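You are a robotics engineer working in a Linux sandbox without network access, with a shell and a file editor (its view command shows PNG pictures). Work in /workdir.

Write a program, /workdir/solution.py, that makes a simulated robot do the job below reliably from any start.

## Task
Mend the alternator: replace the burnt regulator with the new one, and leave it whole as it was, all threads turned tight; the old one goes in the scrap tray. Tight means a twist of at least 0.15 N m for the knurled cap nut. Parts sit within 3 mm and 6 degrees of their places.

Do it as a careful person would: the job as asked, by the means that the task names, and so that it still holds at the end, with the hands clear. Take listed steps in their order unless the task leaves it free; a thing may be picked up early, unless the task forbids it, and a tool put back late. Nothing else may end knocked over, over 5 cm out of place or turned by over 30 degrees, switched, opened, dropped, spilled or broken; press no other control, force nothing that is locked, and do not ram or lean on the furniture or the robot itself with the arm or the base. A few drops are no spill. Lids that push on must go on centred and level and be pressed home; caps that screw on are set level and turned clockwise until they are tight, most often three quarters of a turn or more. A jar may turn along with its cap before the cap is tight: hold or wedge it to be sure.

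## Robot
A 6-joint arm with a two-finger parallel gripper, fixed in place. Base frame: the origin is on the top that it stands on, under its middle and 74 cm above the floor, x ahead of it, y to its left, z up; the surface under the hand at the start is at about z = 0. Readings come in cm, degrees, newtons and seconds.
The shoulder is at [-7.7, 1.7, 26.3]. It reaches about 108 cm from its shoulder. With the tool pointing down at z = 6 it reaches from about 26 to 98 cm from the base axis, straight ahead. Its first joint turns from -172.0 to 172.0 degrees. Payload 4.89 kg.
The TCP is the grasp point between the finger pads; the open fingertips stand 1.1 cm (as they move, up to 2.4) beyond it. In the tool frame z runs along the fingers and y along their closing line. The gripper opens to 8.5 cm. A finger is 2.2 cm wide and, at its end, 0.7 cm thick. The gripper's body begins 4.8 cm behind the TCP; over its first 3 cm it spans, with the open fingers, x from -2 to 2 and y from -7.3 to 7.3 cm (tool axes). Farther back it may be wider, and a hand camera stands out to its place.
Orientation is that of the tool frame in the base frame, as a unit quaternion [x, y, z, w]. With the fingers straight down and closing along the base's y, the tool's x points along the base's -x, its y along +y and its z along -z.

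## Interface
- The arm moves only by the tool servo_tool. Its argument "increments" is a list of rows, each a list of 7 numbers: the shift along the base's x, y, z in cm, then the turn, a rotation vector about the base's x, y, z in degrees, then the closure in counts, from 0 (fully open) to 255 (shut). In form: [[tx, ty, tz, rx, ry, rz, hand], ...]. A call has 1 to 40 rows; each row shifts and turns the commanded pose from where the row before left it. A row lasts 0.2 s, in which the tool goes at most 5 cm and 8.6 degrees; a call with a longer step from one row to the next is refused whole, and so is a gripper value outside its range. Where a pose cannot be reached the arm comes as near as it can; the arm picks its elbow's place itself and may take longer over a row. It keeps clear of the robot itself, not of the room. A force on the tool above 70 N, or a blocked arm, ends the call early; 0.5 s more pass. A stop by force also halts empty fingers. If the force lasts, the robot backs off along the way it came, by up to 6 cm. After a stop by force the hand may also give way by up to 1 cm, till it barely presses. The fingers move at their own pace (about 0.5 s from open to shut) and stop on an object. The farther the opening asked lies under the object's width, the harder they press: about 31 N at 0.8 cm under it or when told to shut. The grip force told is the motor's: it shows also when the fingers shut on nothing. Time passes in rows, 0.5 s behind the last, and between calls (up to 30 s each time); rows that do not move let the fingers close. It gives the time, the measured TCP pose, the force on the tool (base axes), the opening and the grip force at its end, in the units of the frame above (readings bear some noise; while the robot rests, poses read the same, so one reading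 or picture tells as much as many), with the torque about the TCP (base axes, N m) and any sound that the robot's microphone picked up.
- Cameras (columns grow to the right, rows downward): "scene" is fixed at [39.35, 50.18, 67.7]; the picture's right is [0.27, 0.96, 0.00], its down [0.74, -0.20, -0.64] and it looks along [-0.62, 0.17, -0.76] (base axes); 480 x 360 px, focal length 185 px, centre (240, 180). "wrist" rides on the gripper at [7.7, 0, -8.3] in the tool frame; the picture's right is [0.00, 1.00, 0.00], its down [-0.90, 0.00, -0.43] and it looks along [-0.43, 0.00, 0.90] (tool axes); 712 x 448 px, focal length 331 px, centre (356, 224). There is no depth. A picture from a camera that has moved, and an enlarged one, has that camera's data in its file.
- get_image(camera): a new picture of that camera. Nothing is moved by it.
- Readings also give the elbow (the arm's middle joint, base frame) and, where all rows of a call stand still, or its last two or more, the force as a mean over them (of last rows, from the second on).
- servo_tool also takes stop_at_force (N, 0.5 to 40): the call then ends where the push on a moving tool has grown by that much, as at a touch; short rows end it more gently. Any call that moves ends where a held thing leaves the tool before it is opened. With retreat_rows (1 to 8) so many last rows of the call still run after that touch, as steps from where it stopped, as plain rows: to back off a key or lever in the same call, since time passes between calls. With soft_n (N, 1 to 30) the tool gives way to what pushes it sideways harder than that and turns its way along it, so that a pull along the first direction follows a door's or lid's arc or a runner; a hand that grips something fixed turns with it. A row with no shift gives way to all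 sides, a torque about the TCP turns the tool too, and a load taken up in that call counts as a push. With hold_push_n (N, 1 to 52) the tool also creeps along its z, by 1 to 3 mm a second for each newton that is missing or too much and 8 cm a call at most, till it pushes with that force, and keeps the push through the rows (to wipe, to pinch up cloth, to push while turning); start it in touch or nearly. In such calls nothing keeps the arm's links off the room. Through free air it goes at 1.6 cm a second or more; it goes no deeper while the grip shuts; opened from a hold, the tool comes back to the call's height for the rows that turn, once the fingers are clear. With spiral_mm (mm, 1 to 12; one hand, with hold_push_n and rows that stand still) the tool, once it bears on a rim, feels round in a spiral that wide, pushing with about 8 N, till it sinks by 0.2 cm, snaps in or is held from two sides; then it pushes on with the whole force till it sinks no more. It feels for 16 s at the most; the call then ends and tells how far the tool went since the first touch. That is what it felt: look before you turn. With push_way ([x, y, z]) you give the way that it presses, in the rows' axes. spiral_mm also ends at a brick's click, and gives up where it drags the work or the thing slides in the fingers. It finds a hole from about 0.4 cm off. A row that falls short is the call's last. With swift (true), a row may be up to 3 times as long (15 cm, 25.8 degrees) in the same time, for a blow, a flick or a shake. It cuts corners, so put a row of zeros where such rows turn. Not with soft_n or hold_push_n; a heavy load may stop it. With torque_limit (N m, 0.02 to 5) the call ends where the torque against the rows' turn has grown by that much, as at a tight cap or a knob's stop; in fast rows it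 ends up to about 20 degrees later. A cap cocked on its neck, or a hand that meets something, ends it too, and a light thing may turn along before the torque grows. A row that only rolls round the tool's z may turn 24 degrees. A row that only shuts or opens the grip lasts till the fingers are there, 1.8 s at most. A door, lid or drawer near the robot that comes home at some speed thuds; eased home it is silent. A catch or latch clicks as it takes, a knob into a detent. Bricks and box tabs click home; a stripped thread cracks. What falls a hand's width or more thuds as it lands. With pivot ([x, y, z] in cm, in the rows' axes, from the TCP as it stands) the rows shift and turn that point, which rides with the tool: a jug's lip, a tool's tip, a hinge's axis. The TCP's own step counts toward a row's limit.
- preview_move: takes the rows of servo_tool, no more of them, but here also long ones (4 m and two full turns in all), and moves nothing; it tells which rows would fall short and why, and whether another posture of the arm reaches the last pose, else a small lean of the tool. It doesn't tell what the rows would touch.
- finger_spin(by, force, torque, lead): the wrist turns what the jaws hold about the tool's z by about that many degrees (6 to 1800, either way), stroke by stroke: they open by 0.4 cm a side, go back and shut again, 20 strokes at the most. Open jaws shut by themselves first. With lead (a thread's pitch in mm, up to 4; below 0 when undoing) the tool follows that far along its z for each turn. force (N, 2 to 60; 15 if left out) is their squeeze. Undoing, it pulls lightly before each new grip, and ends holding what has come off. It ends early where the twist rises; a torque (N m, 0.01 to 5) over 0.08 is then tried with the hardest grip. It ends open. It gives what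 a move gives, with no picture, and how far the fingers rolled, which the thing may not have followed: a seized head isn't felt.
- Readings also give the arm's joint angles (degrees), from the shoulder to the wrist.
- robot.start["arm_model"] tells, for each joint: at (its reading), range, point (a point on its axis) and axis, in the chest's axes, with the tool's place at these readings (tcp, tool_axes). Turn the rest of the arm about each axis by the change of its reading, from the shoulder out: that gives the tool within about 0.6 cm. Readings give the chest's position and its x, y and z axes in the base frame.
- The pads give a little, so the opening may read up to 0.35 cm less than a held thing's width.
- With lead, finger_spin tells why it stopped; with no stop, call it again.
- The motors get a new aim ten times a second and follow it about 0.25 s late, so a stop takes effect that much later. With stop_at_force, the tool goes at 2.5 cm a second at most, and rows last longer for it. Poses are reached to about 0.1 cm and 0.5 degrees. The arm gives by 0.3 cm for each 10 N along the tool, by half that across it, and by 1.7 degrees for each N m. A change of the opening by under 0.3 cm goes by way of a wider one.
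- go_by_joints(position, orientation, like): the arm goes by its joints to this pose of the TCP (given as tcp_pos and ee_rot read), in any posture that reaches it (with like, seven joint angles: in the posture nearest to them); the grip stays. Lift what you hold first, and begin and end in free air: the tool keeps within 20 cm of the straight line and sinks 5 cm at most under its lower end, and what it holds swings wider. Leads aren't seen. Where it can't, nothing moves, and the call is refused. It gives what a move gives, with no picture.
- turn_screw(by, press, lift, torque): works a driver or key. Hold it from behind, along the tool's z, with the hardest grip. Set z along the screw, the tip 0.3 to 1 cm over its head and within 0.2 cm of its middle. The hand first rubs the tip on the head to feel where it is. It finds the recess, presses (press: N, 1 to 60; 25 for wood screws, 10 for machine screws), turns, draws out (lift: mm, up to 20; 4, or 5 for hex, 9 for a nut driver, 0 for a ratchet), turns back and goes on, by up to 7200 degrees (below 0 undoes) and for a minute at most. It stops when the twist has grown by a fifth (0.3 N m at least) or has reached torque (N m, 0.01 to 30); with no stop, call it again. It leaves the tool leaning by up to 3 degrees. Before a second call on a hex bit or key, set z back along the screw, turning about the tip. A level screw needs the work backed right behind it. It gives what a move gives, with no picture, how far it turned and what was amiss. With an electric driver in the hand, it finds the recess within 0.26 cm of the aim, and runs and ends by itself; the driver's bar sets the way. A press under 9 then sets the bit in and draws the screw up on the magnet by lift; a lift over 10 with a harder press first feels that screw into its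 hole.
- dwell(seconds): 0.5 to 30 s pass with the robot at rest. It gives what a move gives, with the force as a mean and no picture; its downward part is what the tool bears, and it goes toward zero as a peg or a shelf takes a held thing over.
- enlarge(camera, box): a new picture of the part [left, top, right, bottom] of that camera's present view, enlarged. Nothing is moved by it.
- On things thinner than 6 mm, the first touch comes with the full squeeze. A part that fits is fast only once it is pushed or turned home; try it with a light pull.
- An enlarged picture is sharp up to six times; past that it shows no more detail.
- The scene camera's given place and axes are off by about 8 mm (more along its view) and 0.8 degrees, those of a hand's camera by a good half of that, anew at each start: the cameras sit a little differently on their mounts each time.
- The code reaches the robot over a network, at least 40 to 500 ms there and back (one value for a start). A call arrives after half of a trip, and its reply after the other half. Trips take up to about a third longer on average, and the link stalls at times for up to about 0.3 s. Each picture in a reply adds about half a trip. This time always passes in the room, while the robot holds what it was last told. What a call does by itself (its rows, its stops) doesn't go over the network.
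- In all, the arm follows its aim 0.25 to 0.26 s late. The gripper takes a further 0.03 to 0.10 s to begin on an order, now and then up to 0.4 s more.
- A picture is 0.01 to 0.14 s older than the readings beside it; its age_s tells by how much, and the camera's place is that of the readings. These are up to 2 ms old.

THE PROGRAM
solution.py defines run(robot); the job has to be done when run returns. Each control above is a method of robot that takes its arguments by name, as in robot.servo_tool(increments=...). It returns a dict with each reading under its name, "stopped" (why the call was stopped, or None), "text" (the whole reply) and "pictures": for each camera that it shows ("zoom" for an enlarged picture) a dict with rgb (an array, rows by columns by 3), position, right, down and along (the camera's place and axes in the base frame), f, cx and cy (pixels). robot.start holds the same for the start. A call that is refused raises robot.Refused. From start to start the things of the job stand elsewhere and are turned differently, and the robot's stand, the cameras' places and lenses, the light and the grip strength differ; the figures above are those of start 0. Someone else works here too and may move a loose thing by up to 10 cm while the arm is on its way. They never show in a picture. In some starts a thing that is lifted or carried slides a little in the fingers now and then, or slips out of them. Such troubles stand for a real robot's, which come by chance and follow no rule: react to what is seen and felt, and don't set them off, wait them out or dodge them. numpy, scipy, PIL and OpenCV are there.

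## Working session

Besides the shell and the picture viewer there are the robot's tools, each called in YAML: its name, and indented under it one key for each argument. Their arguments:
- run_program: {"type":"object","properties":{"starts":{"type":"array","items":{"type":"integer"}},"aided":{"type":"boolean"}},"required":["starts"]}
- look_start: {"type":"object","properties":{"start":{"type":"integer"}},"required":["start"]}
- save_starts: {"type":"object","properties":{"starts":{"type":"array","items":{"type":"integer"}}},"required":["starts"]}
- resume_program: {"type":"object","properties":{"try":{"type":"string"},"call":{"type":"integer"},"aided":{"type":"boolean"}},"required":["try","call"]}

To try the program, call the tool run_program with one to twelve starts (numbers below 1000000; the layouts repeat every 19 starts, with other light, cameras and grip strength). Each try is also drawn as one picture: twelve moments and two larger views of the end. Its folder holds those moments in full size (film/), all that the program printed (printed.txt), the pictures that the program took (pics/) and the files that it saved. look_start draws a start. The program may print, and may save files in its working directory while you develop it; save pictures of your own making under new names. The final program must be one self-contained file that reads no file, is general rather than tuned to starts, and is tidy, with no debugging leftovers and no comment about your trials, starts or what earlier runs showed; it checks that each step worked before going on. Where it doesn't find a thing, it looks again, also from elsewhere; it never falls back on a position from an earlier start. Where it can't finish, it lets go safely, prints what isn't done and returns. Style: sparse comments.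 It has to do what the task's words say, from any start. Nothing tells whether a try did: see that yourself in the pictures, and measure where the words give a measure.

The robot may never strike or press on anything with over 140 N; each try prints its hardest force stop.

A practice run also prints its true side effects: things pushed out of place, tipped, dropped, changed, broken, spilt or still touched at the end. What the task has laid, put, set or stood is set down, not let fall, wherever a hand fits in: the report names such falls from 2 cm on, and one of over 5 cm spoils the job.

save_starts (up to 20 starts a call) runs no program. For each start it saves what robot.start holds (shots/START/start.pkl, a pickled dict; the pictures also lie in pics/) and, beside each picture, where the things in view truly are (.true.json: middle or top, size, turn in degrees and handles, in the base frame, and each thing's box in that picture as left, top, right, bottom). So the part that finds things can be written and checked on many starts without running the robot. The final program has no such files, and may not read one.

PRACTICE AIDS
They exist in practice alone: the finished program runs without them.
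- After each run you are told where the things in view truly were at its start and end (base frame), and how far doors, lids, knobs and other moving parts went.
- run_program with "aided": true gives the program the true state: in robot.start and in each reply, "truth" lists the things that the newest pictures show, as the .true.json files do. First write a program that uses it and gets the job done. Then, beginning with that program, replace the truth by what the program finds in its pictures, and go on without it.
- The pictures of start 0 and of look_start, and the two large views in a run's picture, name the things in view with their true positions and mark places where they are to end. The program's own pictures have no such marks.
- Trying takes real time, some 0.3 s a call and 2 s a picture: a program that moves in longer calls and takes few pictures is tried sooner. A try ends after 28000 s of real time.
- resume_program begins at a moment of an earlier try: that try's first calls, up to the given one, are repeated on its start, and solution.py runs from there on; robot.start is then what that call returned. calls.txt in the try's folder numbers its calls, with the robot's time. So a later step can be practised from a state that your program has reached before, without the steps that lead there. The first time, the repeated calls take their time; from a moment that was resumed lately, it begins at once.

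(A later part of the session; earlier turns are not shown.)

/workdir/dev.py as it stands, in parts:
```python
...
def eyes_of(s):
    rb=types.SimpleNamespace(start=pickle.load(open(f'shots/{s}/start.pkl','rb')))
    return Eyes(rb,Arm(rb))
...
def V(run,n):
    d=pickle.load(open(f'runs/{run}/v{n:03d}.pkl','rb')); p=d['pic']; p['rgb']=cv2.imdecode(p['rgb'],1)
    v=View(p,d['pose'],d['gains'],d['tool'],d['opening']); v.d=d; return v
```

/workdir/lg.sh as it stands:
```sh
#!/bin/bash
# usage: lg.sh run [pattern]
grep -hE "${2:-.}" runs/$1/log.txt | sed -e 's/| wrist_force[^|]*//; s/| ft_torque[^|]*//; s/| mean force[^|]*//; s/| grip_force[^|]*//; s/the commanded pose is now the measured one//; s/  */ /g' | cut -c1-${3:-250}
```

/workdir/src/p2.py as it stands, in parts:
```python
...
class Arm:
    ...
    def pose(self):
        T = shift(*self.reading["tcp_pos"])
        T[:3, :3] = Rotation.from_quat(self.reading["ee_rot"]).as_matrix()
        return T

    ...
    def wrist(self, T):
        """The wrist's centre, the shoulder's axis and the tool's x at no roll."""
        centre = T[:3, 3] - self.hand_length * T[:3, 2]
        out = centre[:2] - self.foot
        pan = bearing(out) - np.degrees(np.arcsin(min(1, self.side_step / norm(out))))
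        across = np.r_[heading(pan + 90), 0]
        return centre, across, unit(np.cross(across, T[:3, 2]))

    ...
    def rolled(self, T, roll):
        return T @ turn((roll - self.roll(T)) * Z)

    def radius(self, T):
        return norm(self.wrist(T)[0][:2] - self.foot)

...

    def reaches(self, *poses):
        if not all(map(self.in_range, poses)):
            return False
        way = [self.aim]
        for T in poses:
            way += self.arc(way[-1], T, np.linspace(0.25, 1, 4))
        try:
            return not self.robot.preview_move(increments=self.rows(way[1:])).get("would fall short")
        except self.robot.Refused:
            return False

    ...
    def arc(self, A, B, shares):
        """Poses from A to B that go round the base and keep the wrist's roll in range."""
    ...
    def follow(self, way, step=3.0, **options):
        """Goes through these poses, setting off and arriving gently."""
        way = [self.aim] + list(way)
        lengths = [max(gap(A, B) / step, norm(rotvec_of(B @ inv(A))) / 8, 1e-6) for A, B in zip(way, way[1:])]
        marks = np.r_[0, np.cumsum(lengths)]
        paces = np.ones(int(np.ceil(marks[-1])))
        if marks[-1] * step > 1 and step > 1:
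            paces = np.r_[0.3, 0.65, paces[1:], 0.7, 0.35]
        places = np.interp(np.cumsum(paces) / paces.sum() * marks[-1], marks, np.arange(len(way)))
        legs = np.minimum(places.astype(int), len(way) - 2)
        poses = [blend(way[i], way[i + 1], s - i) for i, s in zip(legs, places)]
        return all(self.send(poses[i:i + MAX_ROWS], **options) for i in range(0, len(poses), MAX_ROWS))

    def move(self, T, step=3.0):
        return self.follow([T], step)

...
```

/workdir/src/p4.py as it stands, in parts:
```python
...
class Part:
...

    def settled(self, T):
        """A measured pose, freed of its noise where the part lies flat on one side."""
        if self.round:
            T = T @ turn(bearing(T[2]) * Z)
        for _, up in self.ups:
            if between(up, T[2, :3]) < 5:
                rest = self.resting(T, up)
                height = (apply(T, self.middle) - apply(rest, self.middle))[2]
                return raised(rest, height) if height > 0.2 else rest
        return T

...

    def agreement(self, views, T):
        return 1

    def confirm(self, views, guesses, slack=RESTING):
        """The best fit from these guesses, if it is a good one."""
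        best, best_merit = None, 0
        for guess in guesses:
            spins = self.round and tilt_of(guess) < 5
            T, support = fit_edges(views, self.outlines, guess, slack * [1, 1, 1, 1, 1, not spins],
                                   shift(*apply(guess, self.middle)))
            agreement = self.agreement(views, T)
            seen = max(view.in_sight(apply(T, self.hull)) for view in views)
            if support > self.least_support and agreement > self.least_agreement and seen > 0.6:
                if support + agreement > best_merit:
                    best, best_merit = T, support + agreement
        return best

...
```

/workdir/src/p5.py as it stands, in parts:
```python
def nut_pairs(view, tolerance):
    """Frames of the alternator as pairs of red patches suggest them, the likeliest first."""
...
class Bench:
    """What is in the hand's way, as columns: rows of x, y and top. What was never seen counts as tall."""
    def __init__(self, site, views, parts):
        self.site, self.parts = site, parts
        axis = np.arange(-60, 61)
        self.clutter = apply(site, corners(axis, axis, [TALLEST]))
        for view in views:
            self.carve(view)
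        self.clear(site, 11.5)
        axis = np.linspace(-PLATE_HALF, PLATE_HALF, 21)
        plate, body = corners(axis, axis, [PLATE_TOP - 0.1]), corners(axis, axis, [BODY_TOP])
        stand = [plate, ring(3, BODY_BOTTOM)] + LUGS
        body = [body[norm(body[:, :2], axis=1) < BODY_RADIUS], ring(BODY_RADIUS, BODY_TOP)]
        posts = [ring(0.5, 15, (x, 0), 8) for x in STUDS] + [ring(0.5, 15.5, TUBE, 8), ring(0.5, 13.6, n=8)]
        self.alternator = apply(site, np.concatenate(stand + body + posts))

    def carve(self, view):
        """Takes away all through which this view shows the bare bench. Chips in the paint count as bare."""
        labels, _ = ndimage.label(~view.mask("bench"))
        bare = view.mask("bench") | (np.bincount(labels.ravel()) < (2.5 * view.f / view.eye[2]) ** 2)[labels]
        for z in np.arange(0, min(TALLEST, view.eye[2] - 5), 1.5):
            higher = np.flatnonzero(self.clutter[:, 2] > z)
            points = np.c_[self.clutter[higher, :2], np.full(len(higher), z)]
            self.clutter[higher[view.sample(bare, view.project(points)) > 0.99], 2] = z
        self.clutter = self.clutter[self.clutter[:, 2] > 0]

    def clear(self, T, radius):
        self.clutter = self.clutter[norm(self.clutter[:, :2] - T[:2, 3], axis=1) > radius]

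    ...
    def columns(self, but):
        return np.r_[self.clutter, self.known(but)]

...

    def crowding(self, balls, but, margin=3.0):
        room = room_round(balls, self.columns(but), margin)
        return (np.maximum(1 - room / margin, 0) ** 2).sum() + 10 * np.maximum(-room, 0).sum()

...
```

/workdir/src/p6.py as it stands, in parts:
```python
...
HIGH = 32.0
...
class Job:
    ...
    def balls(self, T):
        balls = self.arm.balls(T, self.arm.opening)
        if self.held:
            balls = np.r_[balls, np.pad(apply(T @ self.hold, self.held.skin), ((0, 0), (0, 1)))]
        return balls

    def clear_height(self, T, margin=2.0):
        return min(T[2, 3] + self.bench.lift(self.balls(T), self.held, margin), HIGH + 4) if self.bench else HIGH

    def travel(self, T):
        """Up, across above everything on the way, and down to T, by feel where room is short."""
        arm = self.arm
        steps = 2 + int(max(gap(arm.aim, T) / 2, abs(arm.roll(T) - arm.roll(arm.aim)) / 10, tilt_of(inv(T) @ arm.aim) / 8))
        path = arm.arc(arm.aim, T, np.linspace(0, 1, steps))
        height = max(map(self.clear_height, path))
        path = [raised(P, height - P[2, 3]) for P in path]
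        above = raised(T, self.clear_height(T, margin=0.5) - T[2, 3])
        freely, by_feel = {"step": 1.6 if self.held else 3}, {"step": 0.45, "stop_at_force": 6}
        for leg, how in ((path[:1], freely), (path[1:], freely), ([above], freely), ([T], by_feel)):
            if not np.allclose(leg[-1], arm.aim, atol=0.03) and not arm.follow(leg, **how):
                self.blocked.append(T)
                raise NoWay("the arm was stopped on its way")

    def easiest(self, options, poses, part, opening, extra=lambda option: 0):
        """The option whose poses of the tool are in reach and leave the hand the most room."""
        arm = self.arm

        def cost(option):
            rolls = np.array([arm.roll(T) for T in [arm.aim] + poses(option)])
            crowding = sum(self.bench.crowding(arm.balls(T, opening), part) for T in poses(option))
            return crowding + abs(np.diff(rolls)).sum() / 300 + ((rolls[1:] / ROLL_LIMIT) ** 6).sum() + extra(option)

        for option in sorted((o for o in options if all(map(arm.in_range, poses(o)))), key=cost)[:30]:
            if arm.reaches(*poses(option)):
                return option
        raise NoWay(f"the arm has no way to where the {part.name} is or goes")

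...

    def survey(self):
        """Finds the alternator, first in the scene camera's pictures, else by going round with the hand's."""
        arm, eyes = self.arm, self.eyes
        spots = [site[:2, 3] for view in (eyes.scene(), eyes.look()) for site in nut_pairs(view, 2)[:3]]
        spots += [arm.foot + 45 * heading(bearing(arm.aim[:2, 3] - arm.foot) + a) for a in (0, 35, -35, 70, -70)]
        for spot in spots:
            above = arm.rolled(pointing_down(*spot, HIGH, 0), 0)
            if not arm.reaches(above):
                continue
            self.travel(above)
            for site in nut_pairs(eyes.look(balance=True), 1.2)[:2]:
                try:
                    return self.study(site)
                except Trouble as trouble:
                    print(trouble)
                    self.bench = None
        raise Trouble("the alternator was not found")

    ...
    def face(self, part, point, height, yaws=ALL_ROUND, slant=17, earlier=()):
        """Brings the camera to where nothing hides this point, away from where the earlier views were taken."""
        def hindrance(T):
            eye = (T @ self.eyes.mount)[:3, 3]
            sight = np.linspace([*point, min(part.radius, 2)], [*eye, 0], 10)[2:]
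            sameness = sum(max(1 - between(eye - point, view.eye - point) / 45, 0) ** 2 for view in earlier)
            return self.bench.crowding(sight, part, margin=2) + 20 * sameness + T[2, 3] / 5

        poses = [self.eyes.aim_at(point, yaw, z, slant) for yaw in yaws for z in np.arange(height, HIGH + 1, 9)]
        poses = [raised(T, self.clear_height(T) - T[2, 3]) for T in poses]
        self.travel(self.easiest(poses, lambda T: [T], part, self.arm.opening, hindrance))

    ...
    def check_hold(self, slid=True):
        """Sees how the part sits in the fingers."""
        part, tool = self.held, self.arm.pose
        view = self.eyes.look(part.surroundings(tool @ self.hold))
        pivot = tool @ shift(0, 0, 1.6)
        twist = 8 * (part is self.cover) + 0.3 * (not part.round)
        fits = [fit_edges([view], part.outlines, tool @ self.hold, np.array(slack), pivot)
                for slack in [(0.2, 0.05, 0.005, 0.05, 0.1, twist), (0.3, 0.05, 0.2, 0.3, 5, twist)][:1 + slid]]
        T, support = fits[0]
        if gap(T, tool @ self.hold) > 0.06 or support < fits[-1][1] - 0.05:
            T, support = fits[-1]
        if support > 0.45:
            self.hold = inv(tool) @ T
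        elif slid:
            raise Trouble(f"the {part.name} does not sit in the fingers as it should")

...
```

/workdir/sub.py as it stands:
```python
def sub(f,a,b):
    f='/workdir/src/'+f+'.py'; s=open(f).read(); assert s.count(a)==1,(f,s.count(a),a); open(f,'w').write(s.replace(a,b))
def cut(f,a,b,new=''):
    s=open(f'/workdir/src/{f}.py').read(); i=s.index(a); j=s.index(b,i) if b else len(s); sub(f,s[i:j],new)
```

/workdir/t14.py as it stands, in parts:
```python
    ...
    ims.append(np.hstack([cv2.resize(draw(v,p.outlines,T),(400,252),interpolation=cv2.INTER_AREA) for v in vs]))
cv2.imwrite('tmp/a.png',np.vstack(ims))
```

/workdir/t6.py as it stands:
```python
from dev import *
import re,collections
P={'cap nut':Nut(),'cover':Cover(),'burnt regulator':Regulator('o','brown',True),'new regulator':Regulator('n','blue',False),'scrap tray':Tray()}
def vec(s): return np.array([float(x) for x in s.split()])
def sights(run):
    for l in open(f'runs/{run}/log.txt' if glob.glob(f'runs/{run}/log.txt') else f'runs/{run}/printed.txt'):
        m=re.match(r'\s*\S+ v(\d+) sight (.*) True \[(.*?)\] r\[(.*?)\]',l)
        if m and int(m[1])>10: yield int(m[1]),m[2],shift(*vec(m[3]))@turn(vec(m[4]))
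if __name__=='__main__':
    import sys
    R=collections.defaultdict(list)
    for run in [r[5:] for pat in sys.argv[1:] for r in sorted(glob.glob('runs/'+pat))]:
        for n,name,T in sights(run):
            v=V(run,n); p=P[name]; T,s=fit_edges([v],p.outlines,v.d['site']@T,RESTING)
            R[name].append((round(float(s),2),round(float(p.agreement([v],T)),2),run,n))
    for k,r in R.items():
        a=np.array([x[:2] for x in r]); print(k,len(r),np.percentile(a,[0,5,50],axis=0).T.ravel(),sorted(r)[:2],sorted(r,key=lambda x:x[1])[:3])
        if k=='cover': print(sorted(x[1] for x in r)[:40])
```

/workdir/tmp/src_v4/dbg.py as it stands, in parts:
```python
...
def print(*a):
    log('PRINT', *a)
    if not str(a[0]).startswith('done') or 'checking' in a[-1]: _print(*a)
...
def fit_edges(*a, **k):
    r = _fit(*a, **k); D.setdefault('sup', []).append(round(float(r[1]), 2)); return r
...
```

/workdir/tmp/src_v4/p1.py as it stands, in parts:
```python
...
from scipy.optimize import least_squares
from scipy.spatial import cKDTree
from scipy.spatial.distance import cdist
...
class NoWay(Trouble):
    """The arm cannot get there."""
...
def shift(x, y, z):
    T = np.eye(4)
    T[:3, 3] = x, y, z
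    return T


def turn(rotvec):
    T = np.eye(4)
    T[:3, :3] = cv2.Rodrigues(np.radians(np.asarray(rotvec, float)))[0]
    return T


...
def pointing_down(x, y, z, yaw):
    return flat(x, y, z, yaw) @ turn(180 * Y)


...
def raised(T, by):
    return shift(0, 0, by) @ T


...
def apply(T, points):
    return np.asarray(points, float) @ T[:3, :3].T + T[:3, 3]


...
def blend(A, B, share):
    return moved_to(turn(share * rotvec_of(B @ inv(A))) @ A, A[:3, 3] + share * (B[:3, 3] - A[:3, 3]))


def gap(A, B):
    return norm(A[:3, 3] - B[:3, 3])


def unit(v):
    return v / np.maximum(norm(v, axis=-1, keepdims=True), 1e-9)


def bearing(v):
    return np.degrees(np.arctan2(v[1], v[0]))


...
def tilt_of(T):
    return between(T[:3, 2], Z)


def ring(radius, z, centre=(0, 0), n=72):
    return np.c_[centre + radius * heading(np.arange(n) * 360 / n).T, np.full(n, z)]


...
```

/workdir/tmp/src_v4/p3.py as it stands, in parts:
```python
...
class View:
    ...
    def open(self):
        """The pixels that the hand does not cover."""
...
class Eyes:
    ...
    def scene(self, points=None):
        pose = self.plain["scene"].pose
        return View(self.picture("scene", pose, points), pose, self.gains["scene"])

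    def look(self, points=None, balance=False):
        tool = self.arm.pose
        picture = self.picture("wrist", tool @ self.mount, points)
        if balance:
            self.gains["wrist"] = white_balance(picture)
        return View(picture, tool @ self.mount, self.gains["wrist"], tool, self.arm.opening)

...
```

```bash
cd /workdir && for s in 6 15; do echo == $s; ./lg.sh 024_start$s 'INJ|PRINT|examine|pinch|> servo|hold cover' 200; done
```

```text
== 6
 38.6 PRINT done: finding the things
 453.8 PRINT done: taking off the cap nuts
 470.1 v23 hold cover [0. 0. 0.07] r[0. 0.1 0.2] w 2.39 [0.98] at [ 0.01 -0.05 11.01] r[-0.2 -0. 0.1] T[ 0. -0.01 13.7 ] y0 t0
 474.9 INJECTED DROP cover tool at [ 4.9 0.2 23.4]
 474.9 > servo_tool {} tcp_pos: [41.96, -21.36, 25.9] | gripper_width: 0.0 
 480.1 PRINT a part slipped out of the fingers; looking again
 499.6 v29 examine cover [ 5. -3. 12.6] False [ 5. -2.97 11. ] r[0. 0. 0.9] c [ 5. -2.97 12.55] [0.27, 0.16, 0.2, 0.25, 0.23, 0.23, 0.2, 0.21] T[15.5 -1.53 3. ] y-134 t176
 522.6 v32 examine cover [17.1 6.9 1.6] False [ 5. -2.97 11. ] r[0. 0. 0.9] c [ 5. -2.97 12.55] [0.2, 0.22, 0.23, 0.19, 0.23, 0.23, 0.23, 0.18] T[15.5 -1.53 3. ] y-134 t176
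 551.6 v38 examine cover [16. -1.5 1.6] True [15.6 -1.71 5.25] r[ 46.4 -172.8 -5.7] c [15.54 -1.62 3.7 ] [0.21, 0.47, 0.59, 0.49, 0.6, 0.48, 0.6, 0.4] T[15.5 -1.53 3. ] y-134 t176
 551.6 pinch flaw 22.8 up [-0. -1. -0.] lean 40
 569.5 v40 hold cover [-0.6 0.17 -0.02] r[-0.4 -0.1 -5.2] w 0.4 [0.93] at [15.83 -1.65 5.18] r[-47.1 171.2 6.9] T[15.8 -1.53 3. ] y-135 t176
 580.8 v41 hold cover [-0.06 0.07 -0.12] r[-0.2 -3.4 -4.6] w 0.35 [0.77, 0.99] at [ 22.44 -14.06 8.71] r[-66.2 67.5 -71.3] T[ 24.99 -14.14 8.9 ] y-91 t88
 594.7 pinch flaw 2.2 up [0. 0. 1.] lean 53
 597.5 > servo_tool {} tcp_pos: [67.96, -36.95, 20.4] | gripper_width: 3.99 | out of reach, approached as far as the arm can: row 9 (row 9: joint 3 at its end (1 is at the shoulder); short by 0.4 cm a
 600.1 PRINT the arm was stopped on its way; looking again
 601.1 > servo_tool {} tcp_pos: [67.99, -36.88, 20.54] | gripper_width: 5.0 | out of reach, approached as far as the arm can: row 2 (row 2: joint 3 at its end (1 is at the shoulder); short by 0.7 cm a
 622.4 v46 examine cover [ 24. -15.6 5.5] True [ 22.45 -15.59 5.49] r[-69.4 69.1 -69.1] c [ 24. -15.58 5.49] [0.93, 0.94, 0.75, 0.94, 0.75, 0.92, 0.75, 0.9] T[ 25.08 -15.64 5.5 ] y-90 t90
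 622.4 pinch flaw 22.8 up [-0. -1. -0.] lean 54
 640.2 v48 hold cover [-0.58 0.06 -0.03] r[-0.1 -0. -7.5] w 0.4 [0.66] at [ 22.46 -15.64 5.41] r[-76.1 62.5 -70.1] T[ 24.88 -15.54 5.5 ] y-87 t90
 647.4 v49 hold cover [-0.33 0.03 -0.24] r[-0.1 -0.6 -5.8] w 0.4 [0.82, 1.0] at [ 18.16 -16.75 8.99] r[-67. 70.3 -69.5] T[ 20.68 -16.83 9.1 ] y-92 t90
 661.0 pinch flaw 2.2 up [0. 0. 1.] lean 53
 673.7 pinch flaw 2.2 up [0. 0. 1.] lean 53
 685.2 v57 hold cover [-0.06 0. 0.12] r[-0. 0.2 -0.1] w 2.35 [0.34] at [ 17.36 -16.32 5.49] r[-69.9 68.2 -68.1] T[ 19.98 -15.63 5.4 ] y-87 t91
 693.9 PRINT the cover does not sit in the fingers as it should; looking again
 718.0 v63 examine cover [ 24.3 -13.4 1.6] True [ 24.34 -13.34 0. ] r[ -0. 0. -102.8] c [ 24.34 -13.34 1.55] [0.98, 0.78, 0.95, 0.75, 0.95, 0.98, 0.95, 0.77] T[ 24.29 -13.34 2.7 ] y-103 t0
 734.0 v65 hold cover [0.05 0.01 0.05] r[-0.1 0.4 -1.4] w 2.4 [0.79] at [ 24.35 -13.37 0.08] r[ 0. 0.1 -101.4] T[ 24.39 -13.34 2.7 ] y-103 t0
 740.4 v66 hold cover [0.05 0. 0.05] r[-0.2 0.4 -1.4] w 2.4 [0.88, 0.88] at [ 24.27 -14.05 3.51] r[ -0.3 -0.2 -90.1] T[ 24.29 -14.04 6.1 ] y-92 t0
 752.4 PRINT done: taking off the cover
 799.6 PRINT done: putting the burnt regulator in the scrap tray
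 804.3 pinch flaw 2.4 up [0. 0. 1.] lean 18
 869.4 PRINT done: fitting the new regulator
 887.8 v86 hold cover [ 0.06 -0.01 -0.04] r[-0. -0.1 0.1] w 2.43 [0.77] at [ 18.83 -16.42 0.02] r[ -0.1 0. -93.4] T[ 18.88 -16.43 2.7 ] y-94 t0
 894.0 INJECTED DROP cover tool at [ 15.8 -10.3 23.3]
 894.0 > servo_tool {} tcp_pos: [52.79, -31.79, 25.84] | gripper_width: 0.01 
 899.5 PRINT a part slipped out of the fingers; looking again
 921.9 v90 examine cover [ 17.4 -11. 1.6] True [ 17.41 -11.02 0. ] r[ -0. 0. -66.4] c [ 17.41 -11.02 1.55] [0.91, 0.9, 0.86, 0.91, 0.86, 0.68, 0.87, 0.68] T[ 17.39 -11.03 2.7 ] y-66 t0
 937.8 v92 hold cover [ 0.04 -0. 0.03] r[ 0. -0. -1.] w 2.39 [0.83] at [ 17.46 -11.02 0.03] r[ 0.1 0. -65. ] T[ 17.39 -11.03 2.7 ] y-66 t0
 944.1 INJECTED DROP cover tool at [ 2.8 1.5 23.3]
 944.1 > servo_tool {} tcp_pos: [39.81, -20.06, 25.71] | gripper_width: 0.02 
 951.2 PRINT a part slipped out of the fingers; looking again
 971.2 v98 examine cover [ 2.4 -1.6 12.6] False [ 2.37 -1.63 11. ] r[ 0. 0. -7.4] c [ 2.37 -1.63 12.55] [0.22, 0.29, 0.3, 0.29, 0.29, 0.26, 0.26, 0.32] T[16.3 -5.53 2. ] y118 t164
 994.4 v101 examine cover [17.2 7. 1.6] False [ 2.37 -1.63 11. ] r[ 0. 0. -7.4] c [ 2.37 -1.63 12.55] [0.0, 0.27, 0.3, 0.24, 0.24, 0.18, 0.24, 0.18] T[16.3 -5.53 2. ] y118 t164
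1020.3 v107 examine cover [16.4 -5.7 1.6] True [15.62 -5.94 4.53] r[ 89.4 144.2 21.6] c [16.03 -5.74 3.05] [0.24, 0.61, 0.73, 0.58, 0.73, 0.53, 0.66, 0.57] T[16.3 -5.53 2. ] y118 t164
1020.3 pinch flaw 22.8 up [-0. -1. -0.] lean 53
1031.1 pinch flaw 41.0 up [ 0. 0.29 -0.96] lean 1
1036.7 pinch flaw 22.8 up [-0. -1. -0.] lean 53
1042.1 pinch flaw 41.0 up [ 0. 0.29 -0.96] lean 1
1055.1 v112 hold cover [-0.89 0.22 -0.05] r[ 0.1 -0.2 -2.4] w 0.14 [0.51] at [16.41 -5.66 4.56] r[125.9 108.9 16.5] T[16.9 -5.63 2. ] y113 t164
1064.7 PRINT the cover does not sit in the fingers as it should; looking again
1084.7 v119 examine cover [ 22.1 -13.2 1.6] True [ 21.45 -16.24 4.53] r[ 43.9 168.3 25.2] c [ 21.67 -15.84 3.05] [0.09, 0.77, 0.91, 0.74, 0.96, 0.73, 0.94, 0.74] T[ 21.78 -15.63 2. ] y150 t164
1084.7 pinch flaw 41.0 up [ 0. 0.29 -0.96] lean 1
1100.6 v121 hold cover [0.23 0.01 0.05] r[ 0.2 -0.1 -3.5] w 0.4 [0.99] at [ 21.49 -16.36 4.5 ] r[ 37.1 170.6 25.5] T[ 21.78 -15.63 2. ] y151 t164
1109.4 v122 hold cover [0.27 0.01 0.05] r[ 0.2 -0.1 -3.9] w 0.4 [0.94, 0.91] at [ 22.04 -13.23 8.03] r[ 84.7 147.4 21.9] T[ 22.69 -12.83 5.6 ] y116 t164
1121.6 pinch flaw 22.8 up [-0. -1. -0.] lean 53
1127.5 pinch flaw 22.8 up [-0. -1. -0.] lean 53
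1144.3 v126 hold cover [-1.01 0.24 -0.05] r[-0.5 0.1 -5.4] w 0.25 [0.63] at [ 22.42 -13.76 4.34] r[ 45.7 163.1 22.2] T[ 22.79 -13.23 2. ] y111 t163
1160.2 v127 hold cover [-0.42 0.03 0.32] r[-0.4 -1.3 2.2] w 0.21 [0.92, 1.0] at [ 17.28 -15.57 8.89] r[-61.3 74.5 -69. ] T[ 19.88 -15.83 9. ] y-93 t89
1174.3 pinch flaw 2.2 up [0. 0. 1.] lean 53
1186.4 pinch flaw 2.2 up [0. 0. 1.] lean 53
1197.8 v134 hold cover [ 0.04 0. -0.02] r[ 0. -0. -0.] w 2.35 [0.34] at [ 16.23 -14.75 5.5 ] r[-67.5 71.9 -71.8] T[ 18.78 -15.53 5.4 ] y-95 t92
1206.7 v135 hold cover [ 0.17 -0.03 -0.07] r[-0.1 3. -3.1] w 2.35 [0.49, 0.49] at [ 22.2 -13.5 3.59] r[ -3.5 0.1 -57.4] T[ 22.79 -13.53 6.1 ] y-47 t2
1231.7 v138 hold cover [ 0.03 0. -0.05] r[ 0.1 0.1 -0.3] w 2.41 [0.9] at [ 23.13 -13.19 0.02] r[ -0. -0. -50.1] T[ 23.09 -13.14 2.7 ] y-50 t0
1244.4 v139 hold cover [ 0.03 0. -0.06] r[ 0.1 0.1 -0.3] w 2.41 [0.97, 0.96] at [ 0.11 0.08 16.04] r[-0.1 -0.3 0.3] T[ 0.1 0.09 18.7 ] y0 t0
1261.2 PRINT done: fitting the cover
1657.3 PRINT done: tightening the cap nuts
1665.9 PRINT done: checking the scrap tray
== 15
 37.0 PRINT done: finding the things
 461.7 PRINT done: taking off the cap nuts
 478.9 v23 hold cover [-0. 0.01 -0.07] r[0.2 0.1 0.3] w 2.39 [0.96] at [ 0.05 0.12 11.03] r[-0.1 -0. 0.1] T[ 0.02 0.12 13.7 ] y0 t0
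 483.4 INJECTED DROP cover tool at [ 0.4 10. 23.2]
 483.4 > servo_tool {} tcp_pos: [1.32, 47.4, 25.77] | gripper_width: 0.01 
 488.6 PRINT a part slipped out of the fingers; looking again
 513.3 v29 examine cover [1. 7.2 1.6] False [0.99 7.16 0. ] r[ 0. 0. 10.5] c [0.99 7.16 1.55] [0.08, 0.2, 0.17, 0.26, 0.16, 0.18, 0.18, 0.19] T[ 3.66 35.31 2. ] y15 t164
 536.7 v32 examine cover [16.2 5. 1.6] False [0.99 7.16 0. ] r[ 0. 0. 10.5] c [0.99 7.16 1.55] [0.15, 0.29, 0.2, 0.28, 0.19, 0.28, 0.2, 0.22] T[ 3.66 35.31 2. ] y15 t164
 588.6 v44 examine cover [ 3.5 35.8 1.6] True [ 3.44 36.07 4.53] r[161.5 22.9 3.4] c [ 3.57 35.64 3.05] [0.0, 0.65, 0.82, 0.63, 0.81, 0.62, 0.82, 0.65] T[ 3.66 35.31 2. ] y15 t164
 588.6 pinch flaw 41.0 up [ 0. 0.29 -0.96] lean 1
 606.2 v46 hold cover [0.27 0.04 0.01] r[-0.1 0.1 -1.4] w 0.37 [0.65] at [ 3.41 36.16 4.48] r[160.9 27.2 4.1] T[ 3.56 35.41 2. ] y15 t164
 619.7 v47 hold cover [-0.06 -0.04 -0.03] r[-0. 3.1 0.3] w 0.37 [0.74, 0.71] at [-0.21 22.28 8.19] r[166.1 -2.7 -0. ] T[-0.26 21.62 5.7 ] y-5 t164
 632.5 pinch flaw 22.8 up [-0. -1. -0.] lean 53
 639.4 pinch flaw 41.0 up [ 0. 0.29 -0.96] lean 1
 653.1 v51 hold cover [-0.21 -0.03 -0.06] r[-0. 0.1 3.6] w 0.34 [0.68] at [-0.02 22.51 4.61] r[162.8 -8.9 -1.3] T[-0.06 21.72 2.1 ] y-4 t164
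 660.0 v52 hold cover [-0.25 -0.03 -0.06] r[-0. 0.1 3.8] w 0.34 [0.85, 0.67] at [ 0.05 22.39 8.06] r[163.1 -0.7 0.2] T[ 0.04 21.62 5.5 ] y2 t164
 671.6 pinch flaw 22.8 up [-0. -1. -0.] lean 53
 685.0 pinch flaw 41.0 up [ 0. 0.29 -0.96] lean 1
 693.2 pinch flaw 22.8 up [-0. -1. -0.] lean 53
 708.7 v59 hold cover [-0.79 0.06 -0.16] r[-0. 0. -8.2] w 0.36 [0.85] at [ 0.38 22.87 4.48] r[163.1 1.3 -9.3] T[ 0.14 22.22 2.1 ] y-2 t163
 727.4 v60 hold cover [-0.89 0.06 -0.16] r[-0. -0. -9.3] w 0.36 [0.94, 0.98] at [-1.32 22.77 8.97] r[-53.4 90.1 -90.8] T[ 0.84 21.52 9. ] y-121 t89
 755.4 v66 examine cover [ 0. 22. 5.5] False [-1.34 22.78 5.49] r[-52.3 90.8 -90.8] c [ 0. 22. 5.49] [0.03, 0.17, 0.16, 0.05, 0.13, 0.17, 0.17, 0.21] T[ 8.63 14.41 2. ] y-128 t164
 786.1 v72 examine cover [ 8.9 14.2 1.6] True [ 9.18 13.92 4.53] r[ 75.3 -153.5 -22.9] c [ 8.82 14.2 3.05] [0.04, 0.65, 0.83, 0.58, 0.82, 0.67, 0.84, 0.63] T[ 8.63 14.41 2. ] y-128 t164
 786.1 pinch flaw 22.8 up [-0. -1. -0.] lean 53
 799.0 pinch flaw 22.8 up [-0. -1. -0.] lean 53
 811.4 v76 hold cover [0.01 0. 0.05] r[-0.1 -0.1 -0.1] w 0.24 [0.33] at [ 9.23 13.51 4.59] r[ 44.4 -168. -25.1] T[ 9.03 13.21 2. ] y-115 t164
 834.1 v77 hold cover [-0.59 0. 0.1 ] r[-0. -2.7 -2.8] w 0.21 [0.93, 1.0] at [ 0.23 23.09 9.75] r[-87.5 -3. -0.8] T[ 0.25 25.82 9.8 ] y-2 t86
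 863.1 v83 examine cover [ 0. 24. 5.5] True [ 3.28 22.44 5.49] r[-90. 1.6 -1.6] c [ 3.34 23.99 5.49] [0.17, 0.86, 0.66, 0.8, 0.71, 0.8, 0.66, 0.76] T[ 3.35 25.11 5.5 ] y-2 t90
 863.1 pinch flaw 22.8 up [-0. -1. -0.] lean 54
 878.6 v85 hold cover [ 0.46 -0.21 0.1 ] r[ 0.2 -0.1 -8. ] w 0.43 [0.69] at [ 3.07 22.41 5.38] r[-89.9 -7. -2.3] T[ 3.15 24.81 5.7 ] y1 t90
 893.3 v86 hold cover [ 0.56 -0.29 0.09] r[ 0.2 -0.1 -9.2] w 0.43 [0.68, 0.72] at [ 0.91 21.12 8.98] r[ -28. -111. 110.4] T[-0.56 19.22 9.2 ] y148 t90
 907.1 pinch flaw 2.2 up [0. 0. 1.] lean 53
 916.2 PRINT the arm was stopped on its way; looking again
 940.6 v91 examine cover [-0. 20.3 5.5] True [ 0.8 21.6 5.38] r[ -44. -108.9 115.9] c [-0.03 20.3 5.38] [0.94, 0.94, 0.73, 0.8, 0.75, 0.79, 0.72, 0.75] T[-0.56 19.42 5.4 ] y148 t90
 940.6 pinch flaw 22.8 up [-0. -1. -0.] lean 55
 967.5 v93 hold cover [0.41 0.05 0.01] r[ 0.3 -0.1 -7. ] w 0.4 [0.7] at [ 0.85 21.77 5.13] r[ -33.2 -111.6 115.9] T[-0.36 19.62 5.4 ] y151 t90
 980.1 v94 hold cover [ 0.44 0.03 -0.24] r[ 0.4 -0.3 -6. ] w 0.4 [0.66, 0.82] at [ 0.94 23.41 9.21] r[ -30.9 -110.5 110.2] T[-0.36 21.22 9.2 ] y149 t90
 994.1 pinch flaw 2.2 up [0. 0. 1.] lean 53
1008.3 v98 hold cover [-0.01 0. 0.06] r[-0.1 0.1 -0.1] w 2.37 [0.33] at [ 1.59 23.56 5.51] r[ -31.1 -109.5 109.4] T[ 0.84 21.12 5.4 ] y150 t92
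1019.4 PRINT the cover does not sit in the fingers as it should; looking again
1044.0 v104 examine cover [ 0.3 20.7 1.6] True [ 0.25 20.75 0. ] r[ -0. 0. -103.3] c [ 0.25 20.75 1.55] [0.93, 0.93, 0.91, 0.92, 0.91, 0.71, 0.92, 0.7] T[ 0.24 20.72 2.7 ] y-103 t0
1058.1 v106 hold cover [ 0.08 -0. -0.08] r[-0.1 -0.1 -0.4] w 2.41 [0.81] at [ 0.37 20.71 0.03] r[ -0.1 0. -102.7] T[ 0.34 20.72 2.7 ] y-103 t0
1064.3 v107 hold cover [ 0.08 0. -0.09] r[-0. -0.1 -0.5] w 2.41 [0.84, 0.83] at [ 0.07 20.02 3.39] r[ 0. -0.2 -90. ] T[ 0.04 20.02 6. ] y-90 t0
1075.2 PRINT done: taking off the cover
1119.5 PRINT done: putting the burnt regulator in the scrap tray
1124.5 pinch flaw 2.4 up [0. 0. 1.] lean 18
1187.5 PRINT done: fitting the new regulator
1205.2 v127 hold cover [-0. -0. -0.03] r[-0.1 -0.1 -0.3] w 2.36 [0.83] at [ 0.03 19.94 0.02] r[ -0.1 0. -90.1] T[ 0.04 19.92 2.7 ] y-90 t0
1211.2 INJECTED DROP cover tool at [ 2.5 13.1 23.4]
1211.2 > servo_tool {} tcp_pos: [-1.79, 49.45, 25.59] | gripper_width: 0.02 
1216.7 PRINT a part slipped out of the fingers; looking again
1237.2 v131 examine cover [-0.2 13.2 1.6] True [-0.2 13.16 0. ] r[ -0. 0. -65.6] c [-0.2 13.16 1.55] [0.84, 0.7, 0.84, 0.83, 0.85, 0.67, 0.85, 0.83] T[-0.17 13.22 2.7 ] y-66 t0
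1255.5 v133 hold cover [ 0.03 0.01 -0. ] r[ 0.3 0. -0.5] w 2.39 [0.88] at [-0.23 13.16 0.02] r[ -0.1 -0.1 -66.5] T[-0.27 13.12 2.7 ] y-66 t0
1266.0 v134 hold cover [ 0.03 0.01 -0.01] r[ 0.3 -0. -0.6] w 2.39 [0.96, 0.95] at [ 0.03 -0.04 16.11] r[ 0.2 -0.2 0. ] T[ 0.02 0.02 18.7 ] y0 t0
1266.9 INJECTED DROP cover tool at [ 0. 3.1 19.5]
1266.9 > servo_tool {'stop_at_force': 5} tcp_pos: [8.53, 46.91, 21.93] | gripper_width: 0.0 
1273.8 PRINT a part slipped out of the fingers; looking again
1296.0 v138 examine cover [-0.1 -0.1 12.6] True [-0.07 -0.1 11.04] r[0. 0. 0.2] c [-0.07 -0.1 12.59] [0.87, 0.69, 0.83, 0.67, 0.84, 0.87, 0.84, 0.3] T[-0.08 -0.08 13.7 ] y0 t0
1313.7 v140 hold cover [ 0.07 0.01 -0.02] r[ 0.1 -0.1 -0.5] w 2.39 [0.97] at [-0.07 -0.09 11.06] r[-0. 0. 0.9] T[-0.08 -0.08 13.7 ] y0 t0
1319.2 v141 hold cover [ 0.07 0.01 -0.02] r[ 0.1 -0.1 -0.5] w 2.39 [0.95, 0.96] at [-0.08 0.06 15.98] r[ 0.1 0. -0.3] T[-0.08 0.02 18.6 ] y-1 t0
1335.3 PRINT done: fitting the cover
1749.1 PRINT done: tightening the cap nuts
1757.1 PRINT done: checking the scrap tray
```

```bash
cd /workdir && cp -r src tmp/src_v5a && python3 - <<'E'
from sub import *
# elbow
sub('p2','''    def reaches(self, *poses):
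''','''    def roomy(self, T):
        """The pose, taken outward where the elbow would else swing far out behind the base."""
        centre = self.wrist(T)[0]
        short = np.interp(centre[2], (41, 50, 60), (29, 33.7, 36.6), left=0) - self.radius(T)
        return shift(*max(short, 0) * unit(centre[:2] - self.foot), 0) @ T

    def reaches(self, *poses):
''')
sub('p2',"poses = [blend(way[i], way[i + 1], s - i) for i, s in zip(legs, places)]","poses = [self.roomy(blend(way[i], way[i + 1], s - i)) for i, s in zip(legs, places)]")
# bench outline
sub('p1',"from scipy.spatial import cKDTree","from scipy.spatial import ConvexHull, cKDTree")
sub('p5','''            self.carve(view)
        self.clear(site, 11.5)
''','''            self.carve(view)
        bare = self.clutter[:, 2] == 0
        solid = ndimage.binary_opening(bare.reshape(len(axis), -1), iterations=2)
        self.edges = ConvexHull(np.r_[self.clutter[solid.ravel()], apply(site, ring(22, 0))][:, :2]).equations
        self.clutter = self.clutter[~bare]
        self.clear(site, 11.5)
''')
sub('p5','''        self.clutter = self.clutter[self.clutter[:, 2] > 0]
''','')
sub('p5','''    def crowding(self''','''    def under(self, balls):
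        """Whether these balls are all over the bench. There may be a wall at its edge."""
        return (balls[:, :2] @ self.edges[:, :2].T + self.edges[:, 2] + balls[:, 3:]).max() < 0

    def crowding(self''')
cut('p6','    def travel(self, T):','    def easiest','''    def travel(self, T):
        """Up, across above everything on the way, and down to T, by feel where room is short."""
        arm = self.arm
        T = arm.roomy(T)
        steps = 2 + int(max(gap(arm.aim, T) / 2, abs(arm.roll(T) - arm.roll(arm.aim)) / 10, tilt_of(inv(T) @ arm.aim) / 8))
        path = arm.arc(arm.aim, T, np.linspace(0, 1, steps))
        height = max(map(self.clear_height, path))
        path = [raised(P, height - P[2, 3]) for P in path]
        above = raised(T, self.clear_height(T, margin=1.5) - T[2, 3])
        freely, by_feel = {"step": 1.6 if self.held else 3}, {"step": 0.45, "stop_at_force": 6}
        across = by_feel if self.bench and not all(self.bench.under(self.balls(P)) for P in path) else freely
        for leg, how in ((path[:1], freely), (path, across), ([path[-1], above], freely), ([T], by_feel)):
            start = arm.aim
            if not np.allclose(leg[-1], start, atol=0.03) and not arm.follow(leg, **how):
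                self.blocked.append(T)
                arm.move(blend(arm.aim, start, 2 / (2 + gap(arm.aim, start))), 1.5)
                raise NoWay("the arm was stopped on its way")

''')
cut('p6','    def survey(self):','            if not arm.reaches(above):','''    def glimpses(self):
        """Where the alternator may be: as the scene camera shows it, else as the hand's does, turning on the spot."""
        start = raised(self.arm.aim, HIGH - self.arm.aim[2, 3])
        yield from nut_pairs(self.eyes.scene(), 2)[:3] + nut_pairs(self.eyes.look(), 2)[:3]
        for roll in range(-150, 180, 60):
            self.travel(self.arm.rolled(start, roll))
            yield from nut_pairs(self.eyes.look(), 2)[:2] + nut_pairs(self.eyes.scene(), 2)[:2]

    def survey(self):
        arm, eyes = self.arm, self.eyes
        for glimpse in self.glimpses():
            above = arm.rolled(pointing_down(*glimpse[:2, 3], HIGH, 0), 0)
''')
sub('p6','''        poses = [raised(T, self.clear_height(T) - T[2, 3]) for T in poses]
''','''        poses = [self.arm.roomy(raised(T, self.clear_height(T) - T[2, 3])) for T in poses if self.bench.under(self.balls(T))]
''')
sub('p6',"twist = 8 * (part is self.cover) + 0.3 * (not part.round)","twist = 8 * (part is self.cover and not self.grasp.flaw) + 0.3 * (not part.round)")
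sub('p6',"        elif slid:\n","        elif slid and not self.grasp.flaw:\n")
sub('p4','''            spins = self.round and tilt_of(guess) < 5
            T, support = fit_edges(views, self.outlines, guess, slack * [1, 1, 1, 1, 1, not spins],
''','''            T, support = fit_edges(views, self.outlines, guess, slack * [1, 1, 1, 1, 1, self.shows_yaw(guess)],
''')
sub('p4','''    def agreement(self, views, T):
        return 1
''','''    def shows_yaw(self, T):
        return not self.round or tilt_of(T) > 5

    def agreement(self, views, T):
        return 1
''')
sub('p4','''    def settled(self, T):
        return super().settled(T @ turn((bearing(T[2]) - 90) * Z) if tilt_of(T) > 140 else T)
''','''    def shows_yaw(self, T):
        return tilt_of(T) < 140

    def settled(self, T):
        return super().settled(T if self.shows_yaw(T) else T @ turn((bearing(T[2]) - 90) * Z))
''')
E
sed -n '/def glimpses/,/def study/p' src/p6.py; for r in runs/023* runs/024*; do echo $r $(head -4 $r/calls.txt | awk '{print $4}' | tr '\n' ' ') $(grep -m1 site $r/log.txt | cut -c1-8) $(grep -m1 "finding" $r/log.txt | cut -c1-8); done
```

```text
    def glimpses(self):
        """Where the alternator may be: as the scene camera shows it, else as the hand's does, turning on the spot."""
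        start = raised(self.arm.aim, HIGH - self.arm.aim[2, 3])
        yield from nut_pairs(self.eyes.scene(), 2)[:3] + nut_pairs(self.eyes.look(), 2)[:3]
        for roll in range(-150, 180, 60):
            self.travel(self.arm.rolled(start, roll))
            yield from nut_pairs(self.eyes.look(), 2)[:2] + nut_pairs(self.eyes.scene(), 2)[:2]

    def survey(self):
        arm, eyes = self.arm, self.eyes
        for glimpse in self.glimpses():
            above = arm.rolled(pointing_down(*glimpse[:2, 3], HIGH, 0), 0)
            if not arm.reaches(above):
                continue
            self.travel(above)
            for site in nut_pairs(eyes.look(balance=True), 1.2)[:2]:
                try:
                    return self.study(site)
                except Trouble as trouble:
                    print(trouble)
                    self.bench = None
        raise Trouble("the alternator was not found")

    def study(self, site):
runs/023_start19 get_image get_image preview_move servo_tool 25.1 s 40.4 P
runs/023_start20 get_image get_image preview_move servo_tool 21.2 s 53.9 P
runs/023_start21 get_image get_image preview_move servo_tool 26.7 s 55.8 P
runs/023_start24 get_image get_image preview_move servo_tool 23.8 s 40.6 P
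runs/023_start26 get_image get_image preview_move servo_tool 26.0 s 45.1 P
runs/023_start27 get_image get_image preview_move servo_tool 25.1 s 73.4 P
runs/023_start28 get_image get_image preview_move servo_tool 21.8 s 36.9 P
runs/023_start31 get_image get_image preview_move servo_tool 24.2 s 48.6 P
runs/023_start33 get_image get_image preview_move servo_tool 21.2 s 37.4 P
runs/023_start34 get_image get_image preview_move servo_tool 22.6 s 39.6 P
runs/023_start35 get_image get_image preview_move servo_tool 24.9 s 43.0 P
runs/023_start36 get_image get_image preview_move servo_tool 23.5 s 40.9 P
runs/024_start0 get_image get_image preview_move servo_tool 23.4 s 39.5 P
runs/024_start1 get_image get_image preview_move servo_tool 25.7 s 60.0 P
runs/024_start14 get_image get_image preview_move servo_tool 23.1 s 39.8 P
runs/024_start15 get_image get_image preview_move servo_tool 21.6 s 37.0 P
runs/024_start2 get_image get_image preview_move servo_tool 21.1 s 36.1 P
runs/024_start3 get_image get_image preview_move servo_tool 26.6 s 53.3 P
runs/024_start4 get_image get_image preview_move servo_tool 28.5 s 55.4 P
runs/024_start5 get_image get_image preview_move servo_tool 25.9 s 54.0 P
runs/024_start6 get_image get_image preview_move servo_tool 22.4 s 38.6 P
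runs/024_start7 get_image get_image preview_move servo_tool 23.9 s 40.9 P
```

save_starts:
  starts: [1000,1001,1002,1003,1004,1005,1006,1007,1008,1009,1010,1011,1012,1013,1014,1015,1016,1017,1018]

```text
shots/1000: start.pkl, pics/000_scene.true.json, pics/000_wrist.true.json
shots/1001: start.pkl, pics/000_scene.true.json, pics/000_wrist.true.json
shots/1002: start.pkl, pics/000_scene.true.json, pics/000_wrist.true.json
shots/1003: start.pkl, pics/000_scene.true.json, pics/000_wrist.true.json
shots/1004: start.pkl, pics/000_scene.true.json, pics/000_wrist.true.json
shots/1005: start.pkl, pics/000_scene.true.json, pics/000_wrist.true.json
shots/1006: start.pkl, pics/000_scene.true.json, pics/000_wrist.true.json
shots/1007: start.pkl, pics/000_scene.true.json, pics/000_wrist.true.json
shots/1008: start.pkl, pics/000_scene.true.json, pics/000_wrist.true.json
shots/1009: start.pkl, pics/000_scene.true.json, pics/000_wrist.true.json
shots/1010: start.pkl, pics/000_scene.true.json, pics/000_wrist.true.json
shots/1011: start.pkl, pics/000_scene.true.json, pics/000_wrist.true.json
shots/1012: start.pkl, pics/000_scene.true.json, pics/000_wrist.true.json
shots/1013: start.pkl, pics/000_scene.true.json, pics/000_wrist.true.json
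shots/1014: start.pkl, pics/000_scene.true.json, pics/000_wrist.true.json
shots/1015: start.pkl, pics/000_scene.true.json, pics/000_wrist.true.json
shots/1016: start.pkl, pics/000_scene.true.json, pics/000_wrist.true.json
shots/1017: start.pkl, pics/000_scene.true.json, pics/000_wrist.true.json
shots/1018: start.pkl, pics/000_scene.true.json, pics/000_wrist.true.json
```

```bash
cd /workdir && sed -i 's/apply(site, ring(22, 0))/apply(site, ring(16, 0))/' src/p5.py && cat > t19.py <<'E'
from t6 import *
ims=[]
arm=eyes_of(0).arm
for run in sorted(glob.glob('runs/024*'))+['runs/023_start20','runs/023_start27']:
    site,c=pickle.load(open(run+'/bench.pkl','rb'))
    b=Bench(site,[V(run[5:],k) for k in range(3,11)],[]); c=b.columns(None)
    im=np.full((390,390,3),255,np.uint8); o=site[:2,3]
    px=lambda p:(int(195+3*(p[0]-o[0])),int(195-3*(p[1]-o[1])))
    for p in c: cv2.circle(im,px(p),2,(150,150,255) if not b.under(np.r_[p,0][None]) else (int(230-4*p[2]),)*3,-1)
    cv2.circle(im,px((6,0)),84,(255,0,0),1); out=push=0
    for f in glob.glob(run+'/v*.pkl'):
        T=pickle.load(open(f,'rb'))['tool']; ok=b.under(arm.balls(T,8.5)); out+=not ok; push+=gap(T,arm.roomy(T))>0; col=(0,160,0) if ok else (200,0,0)
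        cv2.circle(im,px(T[:3,3]),2,col,-1); cv2.line(im,px(T[:3,3]),px(apply(T,[10,0,-9])),col)
    cv2.putText(im,run[5:]+f' out {out} pushed {push}',(5,15),0,.5,(0,0,0)); ims.append(im)
cv2.imwrite('tmp/a.png',np.vstack([np.hstack(ims[i:i+4]) for i in (0,4,8)]))
E
python3 t19.py; cat > t20.py <<'E'
from dev import *
import json
true={0:(21.5,52),1:(37.8,21.6),2:(16.5,52),3:(16.5,47),4:(23.5,-52),5:(21.5,52),6:(37,-21.5),7:(53.4,-20.2),8:(52,-16.5),9:(11.5,52),10:(11.5,47),11:(37,-21.5),12:(41.4,18),13:(11.5,47),14:(37,-21.5),15:(11.5,47),16:(23.5,-52),17:(16.5,52),18:(16.5,47)}
for s in sorted(int(p[6:]) for p in glob.glob('shots/*')):
    e=eyes_of(s); a=e.arm; w=View(e.robot.start['pictures']['wrist'],e.plain['wrist'].pose,e.gains['wrist'],a.pose,8.5)
    print(s,[[round(float(norm(T[:2,3]-true[s%19])),1) for T in nut_pairs(v,2)] for v in (e.plain['scene'],w)],a.pose[:3,3].round(1),round(a.radius(a.pose),1))
E
python3 t20.py
```

```text
0 [[0.6], [0.6]] [-2.  43.9 43. ] 44.6
1 [[1.9], [0.2]] [45.8 -4.3 38.9] 39.9
2 [[1.3], [0.6]] [ 7.3 54.5 36.8] 54.5
3 [[0.5], [0.4]] [17.6 40.4 37. ] 42.0
4 [[0.6], [0.2]] [ 30.9 -38.2  41.1] 45.6
5 [[0.5], [1.3]] [-15.2  54.   39.6] 58.0
6 [[1.6], []] [ 46.8 -11.   43. ] 42.2
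7 [[1.2], []] [ 23.7 -39.9  36.8] 43.7
8 [[1.4], []] [ 62.  -14.5  36.4] 57.8
9 [[0.4], []] [33.1 55.1 38.1] 61.4
10 [[0.2], [0.4]] [-2.6 45.4 44.6] 46.2
11 [[0.1], []] [ 54. -33.  37.] 58.2
12 [[1.3], []] [27.1 58.  37.3] 61.8
13 [[0.8], []] [46.6 37.1 35.8] 55.0
14 [[0.3], []] [63.6 -3.4 43.2] 57.6
15 [[0.8], [0.5]] [19.5 47.8 40.2] 49.6
16 [[0.4], []] [ 46.7 -25.7  44.2] 48.1
17 [[1.2], [0.7]] [18.2 55.8 38.6] 57.1
18 [[1.1], []] [-0.  57.6 37.2] 57.9
1000 [[1.5], []] [63.9 -4.6 42.2] 58.1
1001 [[0.8], [0.5]] [-3.9 47.4 37.1] 48.4
1002 [[0.6], []] [ 61.4 -18.5  40.8] 58.4
1003 [[1.1], [1.0]] [22.7 50.  41. ] 52.7
1004 [[0.8], [0.5]] [ 14.8 -51.7  37.6] 52.5
1005 [[0.3], [0.5]] [-3.4 55.9 43.3] 56.7
1006 [[0.2], [0.8]] [-14.9  54.   40.8] 57.9
1007 [[2.8], [0.1]] [ 4.5 43.2 38.5] 43.2
1008 [[0.6], []] [52.  -9.3 39.7] 46.9
1009 [[0.8], [0.5]] [16.5 46.4 41.8] 47.6
1010 [[0.1], [0.1]] [15.3 40.8 35.7] 41.8
1011 [[1.9], []] [ 38.3 -21.9  40.9] 39.1
1012 [[0.7], [0.8]] [-0.7 47.  42.3] 47.5
1013 [[0.7], []] [63.4  0.2 34.7] 57.4
1014 [[2.4], [0.3]] [ 33.8 -32.8  43.3] 43.0
1015 [[1.5], [0.4]] [58.2  7.7 36. ] 52.8
1016 [[0.6], []] [29.7 37.5 39.1] 44.3
1017 [[0.1], [0.7]] [-19.8  42.   43.3] 49.3
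1018 [[2.2], [0.1]] [ 41.5 -17.2  37.6] 39.4
```

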